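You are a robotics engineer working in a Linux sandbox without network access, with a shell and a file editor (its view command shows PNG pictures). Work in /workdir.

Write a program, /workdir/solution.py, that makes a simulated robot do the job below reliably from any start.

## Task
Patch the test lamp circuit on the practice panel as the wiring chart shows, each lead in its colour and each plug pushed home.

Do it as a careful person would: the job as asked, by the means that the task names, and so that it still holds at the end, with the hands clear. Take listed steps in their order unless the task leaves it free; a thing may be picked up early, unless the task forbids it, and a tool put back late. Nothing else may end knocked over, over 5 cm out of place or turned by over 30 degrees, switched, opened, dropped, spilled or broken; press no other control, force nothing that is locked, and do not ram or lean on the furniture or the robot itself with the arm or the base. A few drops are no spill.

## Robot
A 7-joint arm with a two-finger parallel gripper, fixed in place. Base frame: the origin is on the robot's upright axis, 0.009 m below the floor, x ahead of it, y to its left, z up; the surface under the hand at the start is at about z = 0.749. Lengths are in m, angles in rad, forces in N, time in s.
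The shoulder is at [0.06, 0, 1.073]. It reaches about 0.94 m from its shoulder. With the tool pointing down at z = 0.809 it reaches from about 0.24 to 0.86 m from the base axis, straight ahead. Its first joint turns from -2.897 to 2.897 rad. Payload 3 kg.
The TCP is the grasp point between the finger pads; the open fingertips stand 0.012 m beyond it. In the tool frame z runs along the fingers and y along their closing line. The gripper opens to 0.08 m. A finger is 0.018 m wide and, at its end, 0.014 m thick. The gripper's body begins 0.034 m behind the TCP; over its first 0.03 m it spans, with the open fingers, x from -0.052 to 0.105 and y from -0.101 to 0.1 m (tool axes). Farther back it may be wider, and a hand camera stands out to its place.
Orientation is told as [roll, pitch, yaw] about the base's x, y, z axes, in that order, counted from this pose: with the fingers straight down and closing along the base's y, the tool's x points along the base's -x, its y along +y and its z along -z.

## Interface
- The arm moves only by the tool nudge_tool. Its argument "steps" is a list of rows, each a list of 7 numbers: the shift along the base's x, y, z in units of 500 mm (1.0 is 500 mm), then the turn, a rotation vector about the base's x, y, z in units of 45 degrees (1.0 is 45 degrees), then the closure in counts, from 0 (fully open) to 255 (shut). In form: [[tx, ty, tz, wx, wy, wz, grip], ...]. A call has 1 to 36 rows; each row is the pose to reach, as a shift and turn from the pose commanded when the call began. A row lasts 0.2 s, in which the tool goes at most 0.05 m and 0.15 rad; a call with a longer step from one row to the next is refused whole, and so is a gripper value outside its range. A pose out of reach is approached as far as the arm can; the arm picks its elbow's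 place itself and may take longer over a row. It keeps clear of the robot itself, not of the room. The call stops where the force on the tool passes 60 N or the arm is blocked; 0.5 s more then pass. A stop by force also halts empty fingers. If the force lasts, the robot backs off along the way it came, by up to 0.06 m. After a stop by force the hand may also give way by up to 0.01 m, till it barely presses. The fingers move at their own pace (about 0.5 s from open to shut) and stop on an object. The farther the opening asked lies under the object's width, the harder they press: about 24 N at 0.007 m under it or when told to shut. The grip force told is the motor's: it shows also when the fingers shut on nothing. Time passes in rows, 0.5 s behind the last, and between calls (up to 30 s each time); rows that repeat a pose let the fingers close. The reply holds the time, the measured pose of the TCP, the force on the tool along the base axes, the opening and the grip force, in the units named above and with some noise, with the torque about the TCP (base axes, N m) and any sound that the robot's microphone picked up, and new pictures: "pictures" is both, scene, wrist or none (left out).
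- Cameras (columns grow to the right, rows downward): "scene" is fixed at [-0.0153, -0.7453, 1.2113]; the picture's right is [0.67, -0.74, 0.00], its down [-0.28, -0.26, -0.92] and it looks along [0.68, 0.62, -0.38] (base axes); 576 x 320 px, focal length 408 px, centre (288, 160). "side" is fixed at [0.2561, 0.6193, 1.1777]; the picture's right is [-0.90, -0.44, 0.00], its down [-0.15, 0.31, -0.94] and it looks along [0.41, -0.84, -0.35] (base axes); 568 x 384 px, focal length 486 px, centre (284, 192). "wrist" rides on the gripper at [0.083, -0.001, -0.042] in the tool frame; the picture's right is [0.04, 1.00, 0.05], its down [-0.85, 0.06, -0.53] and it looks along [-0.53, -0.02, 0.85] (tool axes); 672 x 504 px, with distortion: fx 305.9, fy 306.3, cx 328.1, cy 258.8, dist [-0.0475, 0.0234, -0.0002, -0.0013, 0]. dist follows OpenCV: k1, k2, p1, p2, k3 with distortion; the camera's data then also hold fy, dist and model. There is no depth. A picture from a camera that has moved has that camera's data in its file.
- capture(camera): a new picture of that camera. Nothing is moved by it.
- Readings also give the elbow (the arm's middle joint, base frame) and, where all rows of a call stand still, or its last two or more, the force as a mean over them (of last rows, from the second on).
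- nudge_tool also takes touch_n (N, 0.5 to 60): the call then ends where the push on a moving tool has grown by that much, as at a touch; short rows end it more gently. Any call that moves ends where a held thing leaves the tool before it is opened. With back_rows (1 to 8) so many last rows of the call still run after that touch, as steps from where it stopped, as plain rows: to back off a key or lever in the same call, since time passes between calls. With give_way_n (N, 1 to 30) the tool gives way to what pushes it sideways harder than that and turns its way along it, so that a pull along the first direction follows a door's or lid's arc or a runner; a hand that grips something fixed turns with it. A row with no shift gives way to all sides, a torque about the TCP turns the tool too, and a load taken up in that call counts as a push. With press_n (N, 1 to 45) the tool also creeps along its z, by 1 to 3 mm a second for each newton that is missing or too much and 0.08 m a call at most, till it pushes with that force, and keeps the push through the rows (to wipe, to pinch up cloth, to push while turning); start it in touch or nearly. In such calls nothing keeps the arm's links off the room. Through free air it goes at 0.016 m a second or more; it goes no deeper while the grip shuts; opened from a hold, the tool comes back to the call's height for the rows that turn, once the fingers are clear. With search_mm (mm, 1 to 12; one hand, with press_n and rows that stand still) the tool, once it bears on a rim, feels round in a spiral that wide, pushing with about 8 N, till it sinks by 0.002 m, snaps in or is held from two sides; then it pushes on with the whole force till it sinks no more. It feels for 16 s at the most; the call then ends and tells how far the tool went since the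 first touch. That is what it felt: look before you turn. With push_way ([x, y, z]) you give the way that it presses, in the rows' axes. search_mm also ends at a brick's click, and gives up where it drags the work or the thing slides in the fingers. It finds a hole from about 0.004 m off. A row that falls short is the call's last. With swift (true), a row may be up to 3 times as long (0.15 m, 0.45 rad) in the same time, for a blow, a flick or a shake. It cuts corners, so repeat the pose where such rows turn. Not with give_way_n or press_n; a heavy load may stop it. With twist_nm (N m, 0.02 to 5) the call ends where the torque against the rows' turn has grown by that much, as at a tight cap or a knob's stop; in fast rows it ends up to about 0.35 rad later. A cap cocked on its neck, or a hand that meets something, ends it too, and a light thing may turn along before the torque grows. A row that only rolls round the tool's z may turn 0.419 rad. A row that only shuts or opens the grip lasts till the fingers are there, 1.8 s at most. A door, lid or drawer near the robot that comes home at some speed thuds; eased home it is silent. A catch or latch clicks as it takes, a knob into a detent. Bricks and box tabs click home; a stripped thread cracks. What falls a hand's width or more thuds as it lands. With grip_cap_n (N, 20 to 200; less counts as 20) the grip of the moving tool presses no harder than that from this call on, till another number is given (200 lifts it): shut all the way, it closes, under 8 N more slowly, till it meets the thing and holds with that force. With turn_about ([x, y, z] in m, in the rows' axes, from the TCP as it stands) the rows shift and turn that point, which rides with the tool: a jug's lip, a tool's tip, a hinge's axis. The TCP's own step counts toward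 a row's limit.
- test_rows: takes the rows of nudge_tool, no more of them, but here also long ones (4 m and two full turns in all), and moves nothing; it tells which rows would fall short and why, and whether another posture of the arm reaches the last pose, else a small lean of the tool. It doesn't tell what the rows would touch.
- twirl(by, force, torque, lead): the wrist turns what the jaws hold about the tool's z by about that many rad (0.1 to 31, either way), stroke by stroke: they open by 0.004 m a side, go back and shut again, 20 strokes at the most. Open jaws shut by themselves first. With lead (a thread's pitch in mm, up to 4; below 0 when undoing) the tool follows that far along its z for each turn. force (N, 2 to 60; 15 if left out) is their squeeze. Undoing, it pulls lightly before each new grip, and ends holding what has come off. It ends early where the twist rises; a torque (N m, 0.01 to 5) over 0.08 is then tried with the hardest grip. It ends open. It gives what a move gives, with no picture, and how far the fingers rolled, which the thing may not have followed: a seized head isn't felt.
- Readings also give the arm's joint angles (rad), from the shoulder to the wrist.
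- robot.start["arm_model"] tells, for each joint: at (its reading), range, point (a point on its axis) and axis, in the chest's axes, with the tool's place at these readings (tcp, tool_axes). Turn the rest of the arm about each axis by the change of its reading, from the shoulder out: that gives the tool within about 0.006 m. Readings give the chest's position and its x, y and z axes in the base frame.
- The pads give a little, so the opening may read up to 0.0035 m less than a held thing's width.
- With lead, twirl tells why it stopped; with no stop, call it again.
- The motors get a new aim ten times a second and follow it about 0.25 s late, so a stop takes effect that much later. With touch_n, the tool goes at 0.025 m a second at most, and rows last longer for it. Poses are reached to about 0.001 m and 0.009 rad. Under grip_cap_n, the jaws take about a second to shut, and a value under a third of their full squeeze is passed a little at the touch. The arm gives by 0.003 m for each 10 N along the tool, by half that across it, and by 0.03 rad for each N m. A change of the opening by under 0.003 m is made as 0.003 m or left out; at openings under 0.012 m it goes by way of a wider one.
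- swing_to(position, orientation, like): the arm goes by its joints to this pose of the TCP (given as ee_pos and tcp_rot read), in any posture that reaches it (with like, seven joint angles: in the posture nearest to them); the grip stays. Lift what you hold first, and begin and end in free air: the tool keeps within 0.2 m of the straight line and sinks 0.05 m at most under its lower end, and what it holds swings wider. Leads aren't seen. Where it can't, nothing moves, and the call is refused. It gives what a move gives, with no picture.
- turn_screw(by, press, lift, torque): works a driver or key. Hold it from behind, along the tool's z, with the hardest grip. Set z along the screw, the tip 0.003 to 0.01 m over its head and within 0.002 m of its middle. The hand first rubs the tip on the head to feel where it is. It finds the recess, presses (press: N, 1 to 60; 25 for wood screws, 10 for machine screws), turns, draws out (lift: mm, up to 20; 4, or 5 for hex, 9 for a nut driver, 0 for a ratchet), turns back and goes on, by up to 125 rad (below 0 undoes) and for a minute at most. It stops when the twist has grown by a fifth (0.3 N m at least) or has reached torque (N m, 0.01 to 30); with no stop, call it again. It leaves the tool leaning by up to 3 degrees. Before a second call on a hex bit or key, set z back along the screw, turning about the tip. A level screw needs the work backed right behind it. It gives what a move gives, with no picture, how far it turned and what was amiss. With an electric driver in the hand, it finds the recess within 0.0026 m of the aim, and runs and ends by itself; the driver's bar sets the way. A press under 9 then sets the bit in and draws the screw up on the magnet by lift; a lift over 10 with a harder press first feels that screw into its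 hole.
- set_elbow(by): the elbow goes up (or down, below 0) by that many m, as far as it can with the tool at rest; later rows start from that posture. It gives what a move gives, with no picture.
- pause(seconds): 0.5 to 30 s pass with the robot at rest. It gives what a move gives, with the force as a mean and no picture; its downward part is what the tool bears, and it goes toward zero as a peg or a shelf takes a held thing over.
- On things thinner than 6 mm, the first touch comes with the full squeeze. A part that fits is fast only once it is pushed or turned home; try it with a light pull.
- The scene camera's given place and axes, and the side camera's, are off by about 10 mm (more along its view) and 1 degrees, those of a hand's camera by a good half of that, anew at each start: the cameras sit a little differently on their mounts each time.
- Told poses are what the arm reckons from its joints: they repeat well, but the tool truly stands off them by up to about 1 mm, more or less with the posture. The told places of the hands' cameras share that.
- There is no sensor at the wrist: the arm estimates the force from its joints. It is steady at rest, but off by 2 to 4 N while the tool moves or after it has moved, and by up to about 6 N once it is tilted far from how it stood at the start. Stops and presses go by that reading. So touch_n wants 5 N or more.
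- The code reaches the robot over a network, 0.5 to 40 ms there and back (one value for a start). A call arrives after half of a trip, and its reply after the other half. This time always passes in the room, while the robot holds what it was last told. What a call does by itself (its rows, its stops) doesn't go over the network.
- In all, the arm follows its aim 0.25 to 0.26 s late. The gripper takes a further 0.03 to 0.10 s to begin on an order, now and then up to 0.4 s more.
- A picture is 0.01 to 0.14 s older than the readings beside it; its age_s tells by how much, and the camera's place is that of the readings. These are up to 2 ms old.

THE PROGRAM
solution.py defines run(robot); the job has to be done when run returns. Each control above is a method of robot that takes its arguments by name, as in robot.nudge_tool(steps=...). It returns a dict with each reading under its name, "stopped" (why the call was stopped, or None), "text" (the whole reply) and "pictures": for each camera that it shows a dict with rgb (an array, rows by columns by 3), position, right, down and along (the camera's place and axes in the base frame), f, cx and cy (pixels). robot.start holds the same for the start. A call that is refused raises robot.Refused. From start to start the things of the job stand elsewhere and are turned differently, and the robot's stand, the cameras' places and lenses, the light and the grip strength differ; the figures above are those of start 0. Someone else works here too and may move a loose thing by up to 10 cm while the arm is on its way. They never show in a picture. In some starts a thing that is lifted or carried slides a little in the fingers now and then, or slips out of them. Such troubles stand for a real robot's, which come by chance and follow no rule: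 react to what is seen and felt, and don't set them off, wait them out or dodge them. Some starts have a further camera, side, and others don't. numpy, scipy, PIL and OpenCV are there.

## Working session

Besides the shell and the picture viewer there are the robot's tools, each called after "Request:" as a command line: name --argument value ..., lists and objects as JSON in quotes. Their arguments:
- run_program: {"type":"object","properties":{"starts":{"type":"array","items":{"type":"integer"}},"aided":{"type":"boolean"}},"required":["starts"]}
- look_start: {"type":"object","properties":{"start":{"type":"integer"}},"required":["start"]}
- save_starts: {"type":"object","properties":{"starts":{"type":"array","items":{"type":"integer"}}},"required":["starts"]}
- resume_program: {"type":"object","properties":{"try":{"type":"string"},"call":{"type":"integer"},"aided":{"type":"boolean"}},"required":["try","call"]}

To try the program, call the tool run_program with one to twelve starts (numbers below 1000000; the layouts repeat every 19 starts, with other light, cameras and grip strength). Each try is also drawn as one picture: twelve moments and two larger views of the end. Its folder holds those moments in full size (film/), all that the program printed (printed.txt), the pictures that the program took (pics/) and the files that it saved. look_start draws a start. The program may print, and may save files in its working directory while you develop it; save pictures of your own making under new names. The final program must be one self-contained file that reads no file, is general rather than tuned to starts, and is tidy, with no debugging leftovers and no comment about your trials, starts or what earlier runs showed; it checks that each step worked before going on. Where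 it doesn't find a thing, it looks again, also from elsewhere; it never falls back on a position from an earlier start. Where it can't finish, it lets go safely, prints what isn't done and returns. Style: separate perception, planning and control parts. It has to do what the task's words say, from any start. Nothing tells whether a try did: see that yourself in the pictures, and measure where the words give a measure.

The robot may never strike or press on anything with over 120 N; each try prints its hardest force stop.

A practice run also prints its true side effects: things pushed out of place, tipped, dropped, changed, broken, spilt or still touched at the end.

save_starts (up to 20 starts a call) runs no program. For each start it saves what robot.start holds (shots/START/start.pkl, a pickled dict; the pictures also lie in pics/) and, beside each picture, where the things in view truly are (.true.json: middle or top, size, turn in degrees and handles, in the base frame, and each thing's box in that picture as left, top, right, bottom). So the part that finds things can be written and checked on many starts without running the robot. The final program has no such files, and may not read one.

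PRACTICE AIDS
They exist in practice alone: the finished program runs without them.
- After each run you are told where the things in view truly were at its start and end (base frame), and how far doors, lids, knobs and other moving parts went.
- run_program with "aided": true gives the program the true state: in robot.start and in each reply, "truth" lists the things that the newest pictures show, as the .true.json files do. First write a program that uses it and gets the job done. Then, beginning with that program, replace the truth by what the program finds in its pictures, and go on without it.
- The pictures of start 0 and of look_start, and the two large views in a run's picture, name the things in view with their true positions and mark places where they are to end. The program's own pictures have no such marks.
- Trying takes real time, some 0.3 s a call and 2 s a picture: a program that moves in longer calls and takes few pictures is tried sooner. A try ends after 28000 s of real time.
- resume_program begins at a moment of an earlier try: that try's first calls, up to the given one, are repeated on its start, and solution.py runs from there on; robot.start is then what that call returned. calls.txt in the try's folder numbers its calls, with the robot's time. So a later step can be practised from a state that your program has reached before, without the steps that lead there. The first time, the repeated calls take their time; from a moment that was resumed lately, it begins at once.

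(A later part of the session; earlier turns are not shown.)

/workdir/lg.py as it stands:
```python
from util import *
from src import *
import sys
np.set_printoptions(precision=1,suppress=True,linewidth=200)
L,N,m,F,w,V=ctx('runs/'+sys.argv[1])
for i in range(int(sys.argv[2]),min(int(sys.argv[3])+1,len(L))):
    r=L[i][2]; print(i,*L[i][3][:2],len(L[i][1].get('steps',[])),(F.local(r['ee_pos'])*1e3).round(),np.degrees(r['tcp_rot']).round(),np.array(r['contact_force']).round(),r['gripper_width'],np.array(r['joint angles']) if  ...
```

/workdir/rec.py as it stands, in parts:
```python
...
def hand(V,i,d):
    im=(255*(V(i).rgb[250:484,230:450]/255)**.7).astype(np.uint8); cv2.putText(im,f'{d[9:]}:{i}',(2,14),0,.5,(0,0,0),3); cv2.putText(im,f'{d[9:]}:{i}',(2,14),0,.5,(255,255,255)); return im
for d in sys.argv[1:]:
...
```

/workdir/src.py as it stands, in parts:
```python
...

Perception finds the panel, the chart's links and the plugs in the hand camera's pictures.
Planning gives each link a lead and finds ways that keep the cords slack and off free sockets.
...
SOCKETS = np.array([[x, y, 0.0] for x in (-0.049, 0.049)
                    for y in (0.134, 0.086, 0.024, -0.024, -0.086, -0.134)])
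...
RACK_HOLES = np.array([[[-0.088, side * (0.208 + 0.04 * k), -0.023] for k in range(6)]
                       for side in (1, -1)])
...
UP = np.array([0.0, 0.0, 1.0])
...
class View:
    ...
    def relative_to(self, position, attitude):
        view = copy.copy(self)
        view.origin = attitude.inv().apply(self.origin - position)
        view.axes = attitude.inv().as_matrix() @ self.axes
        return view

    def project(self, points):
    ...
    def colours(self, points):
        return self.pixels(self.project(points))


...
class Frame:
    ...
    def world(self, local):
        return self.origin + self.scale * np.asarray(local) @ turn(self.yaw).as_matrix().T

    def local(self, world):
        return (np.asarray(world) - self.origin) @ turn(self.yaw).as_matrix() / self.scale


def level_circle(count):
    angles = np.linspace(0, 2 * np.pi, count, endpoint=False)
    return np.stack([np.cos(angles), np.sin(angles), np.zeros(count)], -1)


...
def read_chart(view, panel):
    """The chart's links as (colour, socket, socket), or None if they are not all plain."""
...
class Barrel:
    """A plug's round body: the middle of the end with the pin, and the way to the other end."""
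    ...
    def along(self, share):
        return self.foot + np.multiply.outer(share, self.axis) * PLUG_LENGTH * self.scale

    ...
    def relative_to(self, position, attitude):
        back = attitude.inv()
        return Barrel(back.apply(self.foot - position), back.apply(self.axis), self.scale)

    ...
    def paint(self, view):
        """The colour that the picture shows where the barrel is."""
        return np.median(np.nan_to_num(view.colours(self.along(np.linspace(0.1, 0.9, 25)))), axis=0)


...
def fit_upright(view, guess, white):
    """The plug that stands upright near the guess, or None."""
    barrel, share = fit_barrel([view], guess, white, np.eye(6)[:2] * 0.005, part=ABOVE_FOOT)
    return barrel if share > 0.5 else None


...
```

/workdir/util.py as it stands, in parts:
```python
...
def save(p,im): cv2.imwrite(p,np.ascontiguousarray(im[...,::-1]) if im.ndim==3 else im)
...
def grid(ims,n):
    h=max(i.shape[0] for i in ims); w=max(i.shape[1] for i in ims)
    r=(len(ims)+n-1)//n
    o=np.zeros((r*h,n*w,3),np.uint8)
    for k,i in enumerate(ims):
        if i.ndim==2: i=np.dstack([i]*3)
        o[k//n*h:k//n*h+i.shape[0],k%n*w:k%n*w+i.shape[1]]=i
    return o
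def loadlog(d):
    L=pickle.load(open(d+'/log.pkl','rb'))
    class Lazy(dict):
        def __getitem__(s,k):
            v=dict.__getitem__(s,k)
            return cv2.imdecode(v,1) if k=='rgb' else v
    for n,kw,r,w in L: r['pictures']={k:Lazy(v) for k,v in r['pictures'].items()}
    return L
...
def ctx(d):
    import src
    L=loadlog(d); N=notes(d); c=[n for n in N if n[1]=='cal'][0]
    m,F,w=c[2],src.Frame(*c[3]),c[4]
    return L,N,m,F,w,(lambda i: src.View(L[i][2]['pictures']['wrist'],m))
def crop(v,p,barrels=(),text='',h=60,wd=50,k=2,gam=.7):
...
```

```bash
cd /workdir && python3 - <<'EOF'
from util import *
from src import *
import glob
np.set_printoptions(precision=2,suppress=True,linewidth=200)
L,N,m,F,w,V=ctx('runs/017_start44')
for i in (0,230,259,264):
    r=L[i][2]
    for t in r['truth']:
        if 'plug' in t['name'] and np.linalg.norm(np.array(t['centre'])[:2]-[.527,-.285])<.012: print(i,t['name'],np.array(t['centre'])*1e3,t.get('tilt'),np.array(r['ee_pos'])*1e3,np.degrees(r['tcp_rot']))
for i in (231,232,233,234,260,261):
    r=L[i][2]; A=Rotation.from_euler('xyz',r['tcp_rot']); print(i,(np.array(r['ee_pos'])+A.apply([0,0,-.041]))*1e3,np.degrees(r['tcp_rot']),r['mean force'])
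print(L[235][2]['text'][-300:])
ims=[]
for i in (230,259):
    v=V(i); r=L[i][2]; hv=v.relative_to(np.array(r['ee_pos']),Rotation.from_euler('xyz',r['tcp_rot']))
    n=[n for n in N if n[0]==i and n[1]=='held'][0]; b0,b1=Barrel(*n[2]),Barrel(*n[3])
    im=crop(hv,b0.along(.3),[b0,b1],str(i),h=80,wd=40,k=4); cc=hv.project(b0.along(.3)).astype(int)
    for b,c in ((b0,(0,255,0)),(b1,(255,0,255))): cv2.circle(im,tuple(((hv.project(b.tip)-cc+[40.5,80.5])*4).astype(int).tolist()),3,c,1)
    ims.append(im)
for i in (224,254):
    n=[n for n in N if n[0]==i and n[1]=='locate'][0]; b=Barrel(*n[2])
    for j in (i-1,i): ims.append(crop(V(j),b.along(.5),[b],str(j),h=80,wd=35,k=4))
save('v/a.png',grid(ims,6))
EOF
```

```text
0 red patch plug [ 527. -285.  788.] 0 [ 393.4  116.8 1062.5] [ 0.    0.   -0.11]
230 blue patch plug [ 528. -286.  871.] 3 [ 527.8 -286.   889.3] [ 0.   -0.52 -2.69]
259 blue patch plug [ 528. -286.  870.] 2 [ 528.6 -286.   888.3] [ 0.   -0.11 -2.81]
264 blue patch plug [ 525. -285.  792.] 9 [ 526.6 -284.9  889.1] [-0.23 -0.11 -3.21]
231 [ 525.47 -285.62  784.2 ] [ 0.   -0.52 -2.69] [-2.9, -0.05, 1.51]
232 [ 526.72 -285.49  784.  ] [-0.4  -0.06 -3.21] [-1.43, -0.55, 0.27]
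233 [ 525.79 -285.32  783.6 ] [ 0.   -0.4  -3.21] [-0.63, 1.03, -1.21]
234 [ 527.25 -285.13  779.4 ] [ 0.   -0.63 -3.32] [-3.31, 3.74, 15.31]
260 [ 527.18 -285.1   783.  ] [ 0.   -0.11 -2.81] [-2.48, 1.59, 0.73]
261 [ 527.48 -285.3   773.  ] [ 0.   -0.11 -2.81] [-2.06, 0.17, 0.12]
f: [3.316, -3.84]
the tool went since the first touch: [-0.0063, -0.0022, -0.0151]
chest position: [0.0001, -0.0001, 1.073]
chest axes: [[1.0, 0.0, 0.0], [0.0, 1.0, 0.0], [0.0, 0.0, 1.0]]
stopped in row 5: it sank and bears again, or is held from two sides; the commanded pose is now the measured one
```

View /workdir/v/a.png

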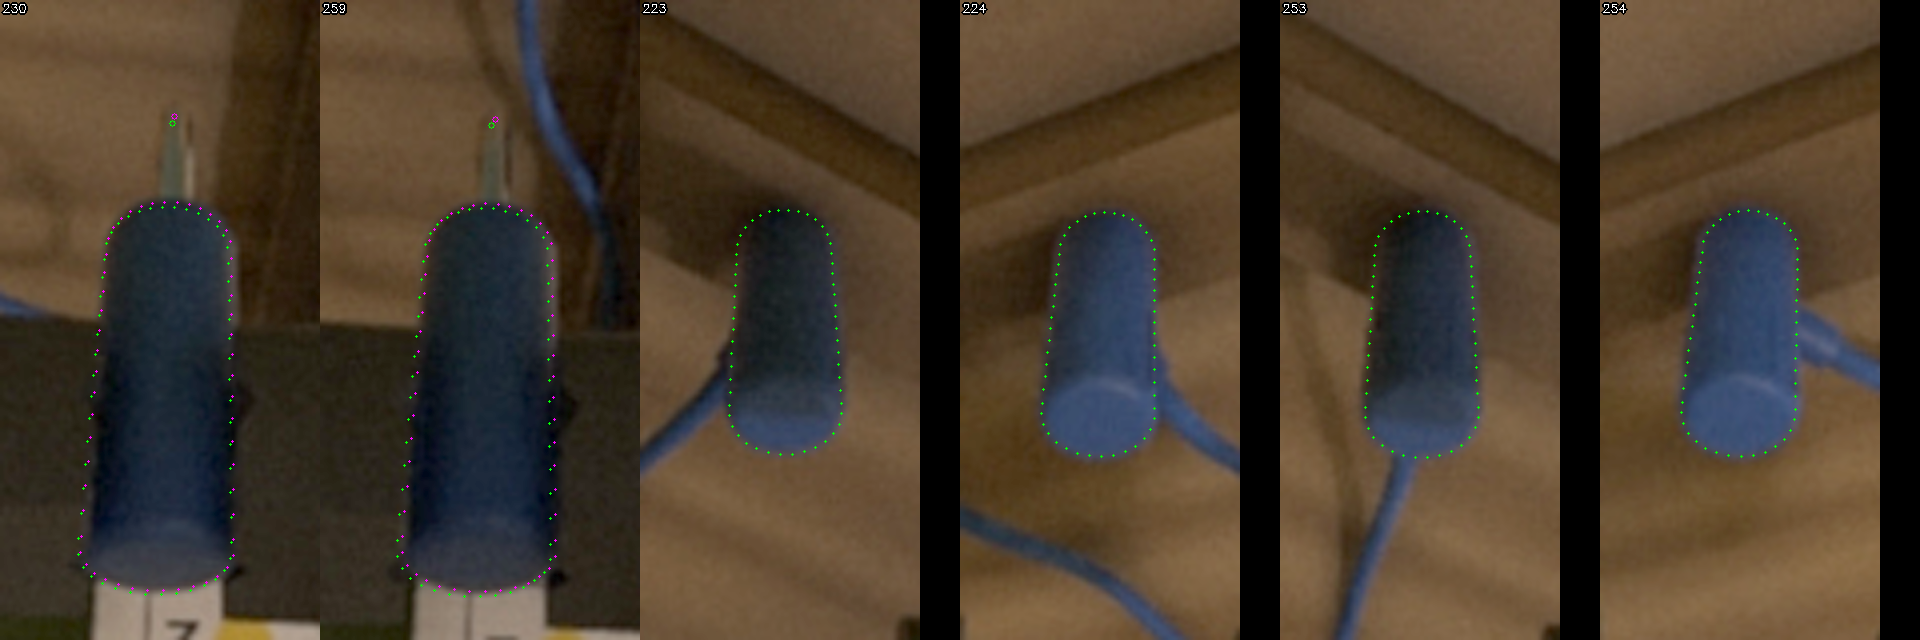

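```bash
cd /workdir && cat > t32.py <<'EOF'
from util import *
from src import *
import glob,src
src.DEBUG=lambda *a:None
np.set_printoptions(precision=2,suppress=True,linewidth=200)
R=[];ims=[]
for d in sorted(glob.glob('runs/01[67]_*')):
    L,N,m,F,w,V=ctx(d)
    for k,n in enumerate(N):
        if n[1]=='PLUG': odd=False
        if n[1] in('lying',): odd=True
        if n[1]=='held' and not odd:
            r=L[n[0]][2]; P=np.array(r['ee_pos']); A=Rotation.from_euler('xyz',r['tcp_rot']); b0,b1=Barrel(*n[2]),Barrel(*n[3])
            t=[t for t in r['truth'] if 'plug' in t['name'] and np.linalg.norm(t['centre']-P)<.03]
            if t: c=A.inv().apply(t[0]['centre']-P); R.append([(c-b0.along(.25))[0]*1e3,(b1.tip-b0.tip)[0]*1e3,t[0]['tilt'],(c-b0.along(.25))[2]*1e3,(b1.along(.25)-b0.along(.25))[0]*1e3])
            if N[k+1][1]=='slid':
                print(d,n[0],'share',n[4],(b1.tip-b0.tip)*1e3,t and t[0]['tilt'],R[-1])
                hv=V(n[0]).relative_to(P,A); ims.append(crop(hv,b0.along(.3),[b0,b1,N[k+1][3] and Barrel(*N[k+1][3])],d[-2:]+f':{n[0]}',h=90,wd=60,k=3))
R=np.array(R); print(len(R),R.mean(0),R.std(0)); ok=R[:,2]<6
print('slope',np.polyfit(R[ok,4],R[ok,0],1),np.corrcoef(R[ok,4],R[ok,0])[0,1]); print(R[np.argsort(-abs(R[:,1]))[:8]]); print(np.bincount(R[:,2].astype(int)))
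save('v/a.png',grid(ims,4))
C={}
for d in sorted(glob.glob('runs/01[3567]_*')):
    L,N,m,F,w,V=ctx(d); side=0
    racks=[n for n in N if n[1]=='rack']
    for n in racks:
        v=V(n[0]); side=int(F.local(L[n[0]][2]['ee_pos'])[1]<0)
        for h,c in zip(RACK_HOLES[side],n[2]):
            b=fit_upright(v,Barrel(F.world(h),UP,F.scale),w)
            if b and c in('blue','black'):
                row=[]
                for p in (b.paint(v),np.median(v.colours(b.along(1.)+.003*level_circle(12)),0)):
                    hsv=cv2.cvtColor(np.float32([[p/w]]),cv2.COLOR_RGB2HSV)[0,0]; row+=[hsv[1],hsv[1]*hsv[2],hsv[2]]
                C.setdefault(c,[]).append(row)
for c in C: print(c,len(C[c]),np.min(C[c],0),np.max(C[c],0))
EOF
python3 t32.py
```

```text
runs/017_start44 193 share 0.7333333333333333 [-1.08  0.14 -2.98] 11 [np.float64(-0.5405256731794515), np.float64(-1.082241714392013), 11, np.float64(-3.2406369758615146), np.float64(-0.7507044208623411)]
runs/017_start46 154 share 0.7 [-0.96  0.02 -2.01] 12 [np.float64(-1.424608654184742), np.float64(-0.9608429635201003), 12, np.float64(-2.1679318854076444), np.float64(-0.6128073358565773)]
62 [ 0.1   0.17  1.05 -0.11  0.07] [0.55 0.38 2.05 0.72 0.21]
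slope [0.98 0.05] 0.3119067887186818
[[-0.54 -1.08 11.   -3.24 -0.75]
 [-1.42 -0.96 12.   -2.17 -0.61]
 [-0.78 -0.9   3.   -0.05 -0.49]
 [ 0.71  0.89  0.    0.94  0.46]
 [ 1.38  0.68  0.   -0.56  0.34]
 [-0.75 -0.64  2.   -0.29 -0.36]
 [ 0.43  0.63  0.   -1.22  0.3 ]
 [ 0.53  0.58  0.   -0.19  0.3 ]]
[27 26  5  2  0  0  0  0  0  0  0  1  1]
black 93 [0.04 0.01 0.07  nan  nan  nan] [0.81 0.08 0.4   nan  nan  nan]
blue 101 [0.51 0.13 0.23 0.58 0.36 0.51] [0.84 0.9  1.09 0.84 0.97 1.39]
```

View /workdir/v/a.png

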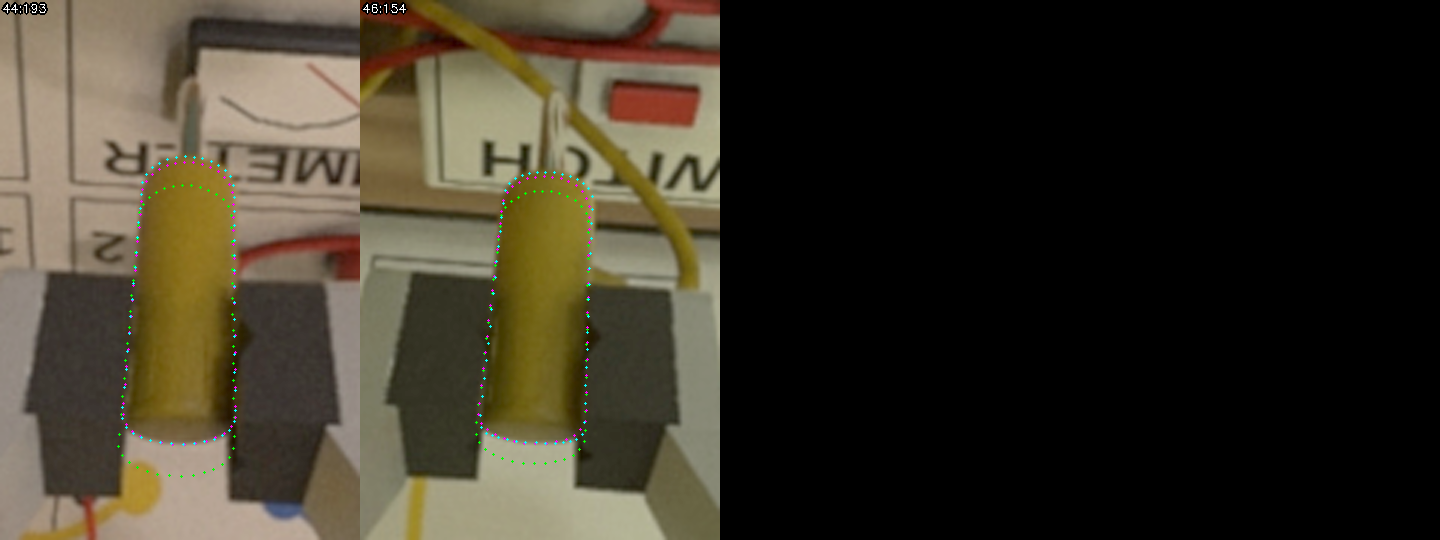

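```bash
cd /workdir && cat > t33.py <<'EOF'
from util import *
from src import *
import glob,src
src.DEBUG=lambda *a:None
np.set_printoptions(precision=2,suppress=True,linewidth=200)
C={}
def add(kind,c,b,v,w):
    row=[]
    for p in (b.paint(v),np.nanmedian(v.colours(b.along(np.linspace(.75,1.15,25))),0),np.nanmean(v.colours(b.along(np.linspace(.4,1.15,25))),0)):
        hsv=cv2.cvtColor(np.float32([[p/w]]),cv2.COLOR_RGB2HSV)[0,0]; row+=[hsv[1],hsv[1]*hsv[2],hsv[2],(hsv[0]+60)%360-60]
    C.setdefault((c,kind),[]).append(row)
for d in sorted(glob.glob('runs/01[3567]_*')):
    L,N,m,F,w,V=ctx(d); cur=None
    for n in N:
        if n[1]=='drop': break
        if n[1]=='PLUG': cur=n
        if n[1]=='rack':
            v=V(n[0]); side=int(F.local(L[n[0]][2]['ee_pos'])[1]<0)
            for h,c in zip(RACK_HOLES[side],n[2]):
                b=fit_upright(v,Barrel(F.world(h),UP,F.scale),w)
                if b and c: add('rack',c,b,v,w)
        if n[1]=='locate' and n[2]:
            for j in (0,1): add('loc',cur[2],Barrel(*n[2]),V(n[0]-j),w)
        if n[1]=='gap' and 'let_go' in L[n[0]][3]: add('home',cur[2],Barrel(F.world(SOCKETS[cur[3]]),UP,F.scale),V(n[0]),w)
for c in sorted(C): print(c,len(C[c]),np.isnan(C[c]).any(1).sum()); print('  ',np.nanmin(C[c],0)); print('  ',np.nanmax(C[c],0))
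EOF
python3 t33.py 2>&1 | grep -v Warn
```

```text
('black', 'home') 54 0
   [  0.     0.     0.13 -47.83   0.2    0.04   0.12  33.72   0.1    0.02   0.13  31.32]
   [  0.19   0.03   0.24 289.1    0.5    0.07   0.2   60.23   0.33   0.05   0.23  56.91]
('black', 'loc') 112 0
   [  0.04   0.01   0.07 -13.81   0.02   0.     0.12 -28.3    0.02   0.     0.1  -28.07]
   [ 0.56  0.06  0.2  46.9   0.46  0.07  0.26 74.95  0.41  0.06  0.24 52.35]
('black', 'rack') 93 0
   [  0.04   0.01   0.07 -43.53   0.01   0.     0.15  56.03   0.04   0.01   0.12 -36.02]
   [  0.81   0.08   0.4  266.69   0.57   0.4    0.7  268.63   0.56   0.28   0.49 281.39]
('blue', 'home') 46 0
   [  0.55   0.21   0.37 217.2    0.57   0.22   0.37 212.72   0.58   0.21   0.36 214.1 ]
   [  0.74   0.61   0.82 229.14   0.73   0.48   0.66 225.99   0.74   0.55   0.74 227.06]
('blue', 'loc') 184 0
   [  0.32   0.05   0.14 205.72   0.42   0.15   0.3  210.68   0.47   0.11   0.24 211.69]
   [  0.82   0.99   1.2  228.05   0.8    1.01   1.25 226.79   0.8    0.98   1.22 226.93]
('blue', 'rack') 101 0
   [  0.51   0.13   0.23 218.47   0.58   0.37   0.52 219.36   0.58   0.34   0.52 219.43]
   [  0.84   0.9    1.09 230.86   0.83   0.97   1.4  228.01   0.83   0.9    1.23 228.09]
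('red', 'home') 114 0
   [ 0.6   0.33  0.49 -7.13  0.66  0.34  0.43 -0.54  0.64  0.33  0.46 -4.19]
   [ 0.87  0.63  0.82 15.17  1.    0.66  0.7  17.02  0.93  0.63  0.75 15.66]
('red', 'loc') 262 0
   [ 0.74  0.26  0.3  -6.57  0.66  0.38  0.47 -6.82  0.7   0.35  0.43 -6.21]
   [ 1.    0.83  0.9  14.37  0.99  0.95  1.09 16.95  0.98  0.86  0.99 15.04]
('red', 'rack') 212 0
   [  0.62   0.24   0.27  -8.49   0.42   0.32   0.52 -10.59   0.53   0.27   0.45  -8.73]
   [ 0.99  0.87  1.14 14.68  0.99  0.93  1.19 16.08  0.96  0.88  1.15 15.39]
('yellow', 'home') 102 0
   [ 0.64  0.36  0.4  41.9   0.74  0.41  0.43 42.69  0.69  0.38  0.42 42.42]
   [ 0.99  0.73  0.84 51.1   1.    0.83  0.85 50.48  0.98  0.79  0.84 50.72]
('yellow', 'loc') 218 0
   [ 0.75  0.32  0.38 38.77  0.64  0.45  0.55 43.26  0.72  0.43  0.52 42.31]
   [ 1.    1.14  1.15 52.54  1.    1.23  1.24 53.11  0.99  1.15  1.2  52.86]
('yellow', 'rack') 194 0
   [ 0.72  0.45  0.46 42.97  0.72  0.48  0.5  41.54  0.7   0.47  0.48 42.63]
   [ 1.    1.28  1.32 53.74  1.    1.28  1.32 52.52  0.99  1.24  1.32 52.45]
```

```bash
cd /workdir && cat >> t33.py <<'EOF'
print('bluish black')
for c in C:
    if c[0]=='black':
        a=np.array(C[c])[:,:4]; a=a[(a[:,3]>170)&(a[:,3]<300)]; print(c,len(a),a.max(0) if len(a) else '')
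I=[]; cn=src.colour_name
def spy(b):
    hsv=cv2.cvtColor(np.float32([[b]]),cv2.COLOR_RGB2HSV)[0,0]; I.append((cn(b),hsv[1],hsv[1]*hsv[2],hsv[2],hsv[0])); return cn(b)
src.colour_name=spy
for d in sorted(glob.glob('runs/01[3567]_*')):
    L,N,m,F,w,V=ctx(d); n=[n for n in N if n[1]=='chart' and n[2]][0]; src.read_chart(V(n[0]),F)
for c in ('black','blue','red','yellow'):
    a=np.array([i[1:] for i in I if i[0]==c]); print('chart',c,len(a),a.min(0),a.max(0))
EOF
python3 t33.py 2>&1 | tail -8
```

```text
bluish black
('black', 'rack') 38 [  0.43   0.08   0.4  266.69]
('black', 'loc') 0 
('black', 'home') 7 [  0.06   0.01   0.24 289.1 ]
chart black 84 [  0.02   0.     0.23 198.25] [  0.15   0.05   0.31 254.88]
chart blue 84 [  0.65   0.49   0.73 217.78] [  0.79   0.71   0.92 226.24]
chart red 168 [0.62 0.49 0.75 0.07] [  0.97   0.8    0.87 359.9 ]
chart yellow 168 [ 0.7   0.67  0.91 45.36] [ 1.    0.99  1.03 53.02]
```

```bash
cd /workdir && cat > t34.py <<'EOF'
from util import *
from src import *
import sys
ims=[]
for a in sys.argv[1:]:
    d,i=a.split(':'); L,N,m,F,w,V=ctx('runs/'+d); i=int(i)
    while not L[i][2]['pictures']: i+=1
    im=(255*(V(i).rgb[:460]/255)**.7).astype(np.uint8); cv2.putText(im,f'{d[9:]}:{i}',(2,20),0,.7,(255,255,255),2); ims.append(cv2.resize(im,None,fx=.72,fy=.72,interpolation=cv2.INTER_AREA))
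save('v/a.png',grid(ims,4))
EOF
python3 - <<'EOF'
from util import *
for s in (43,45,47,48,52):
    L=loadlog(f'runs/017_start{s}'); print(s,[i for i in range(1,len(L)) if 'search' in L[i][3] and 'search' not in L[i-1][3]])
EOF
python3 lg.py 017_start48 99 116; python3 lg.py 017_start43 208 212
```

```text
43 [54, 196, 220, 272, 324]
45 [81, 98, 115, 186, 263, 340, 394]
47 [125, 202, 279, 356]
48 [86, 115, 146, 223, 300]
52 [205, 267, 329, 391]
99 settle pick_up 6 [-115.  379.   74.] [-0. -0. 66.] [ 2. -1. -1.] 0.0187  
100 pick_up recover 19 [-115.  378.  -10.] [-0. -0. 66.] [ 2. -2.  1.] 0.0187  
101 grip pick_up 1 [-115.  378.  -10.] [-0. -0. 66.] [ 0. -2.  2.] 0.0108  
102 rise pick_up 7 [-115.  378.   92.] [-0. -0. 66.] [ 3. -2.  0.] 0.0108  
103 pick_up recover 7 [-115.  378.   93.] [ 0.  0. 33.] [ 1. -2. -1.] 0.0108  
104 set_upright recover 16 [ -3. 183.  92.] [  0.  40. -69.] [ 1. -1. -3.] 0.0108  
105 set_upright recover 14 [ -3. 183.  38.] [  0.  40. -69.] [ 0. -2. -1.] 0.0108  
106 set_upright recover 31 [ -1. 166.  34.] [  0.   0. -69.] [ 2. -2. -1.] 0.0108  
107 rise set_upright 5 [ -1. 166.  92.] [  0.   0. -69.] [ 2. -1.  0.] 0.0108  
108 look set_upright 12 [-0. 70. 92.] [0. 0. 2.] [ 1.  0. -1.] 0.0108  
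109 measure_hold set_upright 4 [-37.  69.  93.] [0. 0. 2.] [ 3. -2.  1.] 0.0108  
110 measure_hold set_upright 4 [-0. 70. 76.] [0. 0. 2.] [-0. -2.  1.] 0.0108  
111 lay_out recover 6 [15. 28. 93.] [ 0. -0. 32.] [ 0. -1. -0.] 0.0108  
112 set_down lay_out 33 [15. 28. 31.] [ 0. -0. 32.] [0. 0. 2.] 0.0108  stopped in row 14: the force on the tool changed by as much as was asked; the commanded po
113 grip let_go 1 [15. 28. 31.] [ 0. -0. 32.] [2. 0. 0.] 0.0228  
114 rise let_go 5 [14. 29. 92.] [ 0. -0. 32.] [ 2. -2. -1.] 0.0228  
115 look search 8 [ 12.  89. 150.] [-0. 15.  3.] [ 1. -2. -2.] 0.0799  
116 look search 5 [ 12.  29. 150.] [-0. 14.  3.] [ 1. -1. -0.] 0.0799  
208 look search 8 [-22. 264.  64.] [-0.  0. 94.] [-2.  1. -2.] 0.0802  
209 settle pick_up 8 [-36. 253.  63.] [-0. -0. 61.] [-2.  1. -1.] 0.019  
210 pick_up recover 20 [-37. 253. -24.] [-0. -0. 61.] [-2.  2.  1.] 0.019  
211 grip pick_up 1 [-37. 253. -24.] [-0. -0. 61.] [-2.  2. -0.] 0.0015  
212 grip let_go 1 [-37. 253. -24.] [-0. -0. 61.] [-2.  2. -0.] 0.0224  
```

```bash
cd /workdir && cat > t35.py <<'EOF'
from util import *
from src import *
import glob,src
src.DEBUG=lambda *a:None
np.set_printoptions(precision=2,suppress=True,linewidth=200)
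R=[]
for d in sorted(glob.glob('runs/01[03567]_*')):
    L,N,m,F,w,V=ctx(d); racks=[n for n in N if n[1]=='rack']
    if len(racks)>2: print(d,[''.join((c or '-')[:3:2].ljust(3) for c in n[2]) for n in racks])
    for n in racks:
            v=V(n[0]); side=int(F.local(L[n[0]][2]['ee_pos'])[1]<0)
            for k,(h,c) in enumerate(zip(RACK_HOLES[side],n[2])):
                b=fit_upright(v,Barrel(F.world(h),UP,F.scale),w)
                if b and c in('blue','black'):
                    hsv=cv2.cvtColor(np.float32([[b.paint(v)/w]]),cv2.COLOR_RGB2HSV)[0,0]
                    R.append((c,hsv[1]*hsv[2],hsv,crop(v,b.along(.5),[b],f'{d[14:]} {k} {hsv[0]:.0f} {hsv[1]:.2f} {hsv[2]:.2f}',h=35,wd=30,k=3)))
bl=sorted([r for r in R if r[0]=='black'],key=lambda r:-r[1])[:10]; bu=sorted([r for r in R if r[0]=='blue'],key=lambda r:r[1])[:10]
save('v/a.png',grid([r[3] for r in bl+bu],10))
EOF
python3 t35.py
```

```text
runs/010_start108 ['-  yl rd rd ba ba ', 'yl yl rd rd ba ba ', 'rd rd bu bu yl -  ', 'rd rd bu bu yl yl ']
runs/013_start113 ['-  yl rd rd ba -  ', 'yl yl rd rd ba ba ', 'rd rd bu bu yl yl ']
runs/013_start117 ['-  yl rd rd ba ba ', 'yl yl rd rd ba ba ', 'rd rd bu bu yl -  ', 'rd rd bu bu yl yl ']
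runs/013_start119 ['-  yl rd rd ba ba ', 'yl yl rd rd ba ba ', 'rd rd bu bu yl -  ', 'rd rd bu bu yl yl ']
runs/013_start120 ['-  yl rd rd ba ba ', 'yl yl rd rd ba ba ', 'rd rd bu bu yl -  ', 'rd rd bu bu yl yl ']
runs/013_start121 ['-  yl rd rd ba ba ', 'yl yl rd rd ba ba ', 'rd rd bu bu yl -  ', 'rd rd bu bu yl yl ']
runs/013_start21 ['-  yl rd rd ba ba ', 'yl yl rd rd ba ba ', 'rd rd bu bu yl yl ']
runs/015_start213 ['-  yl rd rd ba ba ', 'yl yl rd rd ba ba ', 'rd rd bu bu yl -  ', 'rd rd bu bu yl yl ']
runs/015_start214 ['yl yl rd rd ba -  ', 'yl yl rd rd ba ba ', 'rd rd bu bu yl yl ']
runs/015_start215 ['yl yl rd rd ba -  ', 'yl yl rd rd ba -  ', 'yl yl rd rd ba ba ', 'rd rd bu bu yl yl ']
runs/015_start218 ['-  yl rd rd ba ba ', 'yl yl rd rd ba ba ', 'rd rd bu bu yl -  ', 'rd rd bu bu yl yl ']
runs/016_start41 ['-  yl rd rd ba ba ', 'yl yl rd rd ba ba ', 'rd rd bu bu yl -  ', 'rd rd ba bu yl yl ', 'rd rd bu bu yl yl ']
runs/017_start47 ['-  yl rd rd ba ba ', 'yl yl rd rd ba ba ', 'rd rd bu bu yl -  ', 'rd rd bu bu yl yl ']
```

View /workdir/v/a.png

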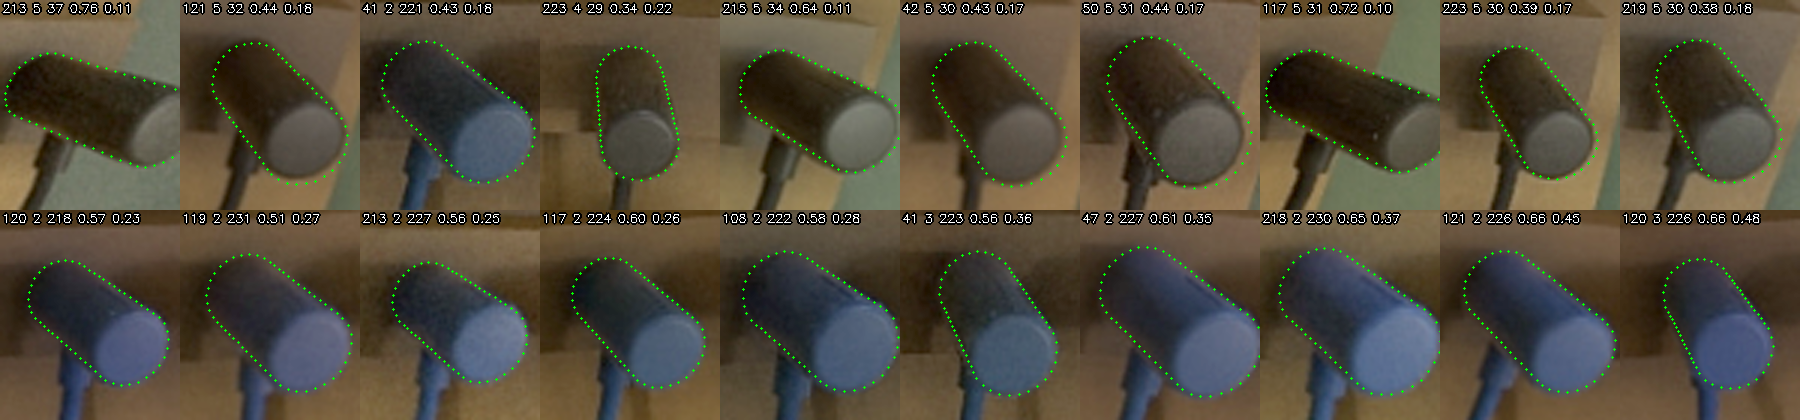

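```bash
cd /workdir && python3 t34.py 017_start43:210 017_start43:220 017_start45:186 017_start47:125 017_start48:105 017_start48:108 017_start48:116 017_start52:205; python3 - <<'EOF'
from util import *
from src import *
np.set_printoptions(precision=0,suppress=True,linewidth=220)
for s,a,b in ((43,196,208),(43,220,263),(45,186,254),(47,125,193),(48,115,137),(52,205,258)):
    L,N,m,F,w,V=ctx(f'runs/017_start{s}'); print(s)
    wide=[i for i in range(a,b) if abs(L[i][2]['tcp_rot'][1]-.25)<.05]
    for i in wide[2::3]:
        print('  y',round(F.local(L[i-1][2]['ee_pos'])[1]*1e3),*[f'{F.local(n[2])*1e3}{n[3]:.2f}' for n in N if n[1]=='spot' and n[0]>=i and n[0]<min([j for j in wide if j>i]+[b]) and N[N.index(n)+1][1]=='close'] if 0 else [f'{F.local(n[2])*1e3}{n[3]:.2f}' for n,nx in zip(N,N[1:]) if n[1]=='spot' and nx[1]=='close' and i<=n[0]<min([j for j in wide if j>i]+[b])])
EOF
```

```text
43
  y 208 [58. 80.  6.]0.53 [-22. 263. -27.]0.26
43
  y 207 [125. 322. -32.]0.64 [58. 80.  6.]0.51
  y 329 [125. 323. -32.]0.76
  y 44 [  76. -102.   16.]0.64 [ 58. -30.  16.]0.41 [ 40. -78.  21.]0.36 [58. 93. 16.]0.28
45
  y 273 [-47. 124.   6.]0.37 [46. 91.  6.]0.37 [ 32. 262. -32.]0.36 [ 46. 139.   6.]0.34
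  y 411 [ 29. 261. -32.]0.36 [ 27. 522. -35.]0.30 [-27. 510. -50.]0.29 [-61. 366. -32.]0.24
  y 69 [  30. -132.   21.]0.57 [ 69. -90.  11.]0.56 [-82. 195. -17.]0.46 [ 36. -87.  16.]0.43
47
  y 271 [-32. 260. -27.]0.64 [-62. 257. -17.]0.40 [-47. 122.   6.]0.28 [ 70. 167. -15.]0.27
  y 408 [-32. 262. -27.]0.62 [ 28. 532. -35.]0.39 [-20. 517. -50.]0.33 [-56. 301. -27.]0.29
  y 67 [ 67. -85.  16.]0.64 [-77. 200. -17.]0.53 [-71. 266. -17.]0.45 [-50. 122.  21.]0.44
48
  y 29 [31. 38.  6.]0.47 [  73. -115.   11.]0.46 [-47.  95.  21.]0.39 [-77. 173. -17.]0.36
52
  y 111 [-77. -34.  -5.]0.68 [-47. -37.   6.]0.65 [-86. -52. -32.]0.54 [ 25. -10.  11.]0.38
  y 247 [-23. 116.  20.]0.57
  y -12 [-80. -38. -15.]0.74 [  58. -143.    6.]0.69 [ -47. -146.    6.]0.64 [-17. 100.  20.]0.48
```

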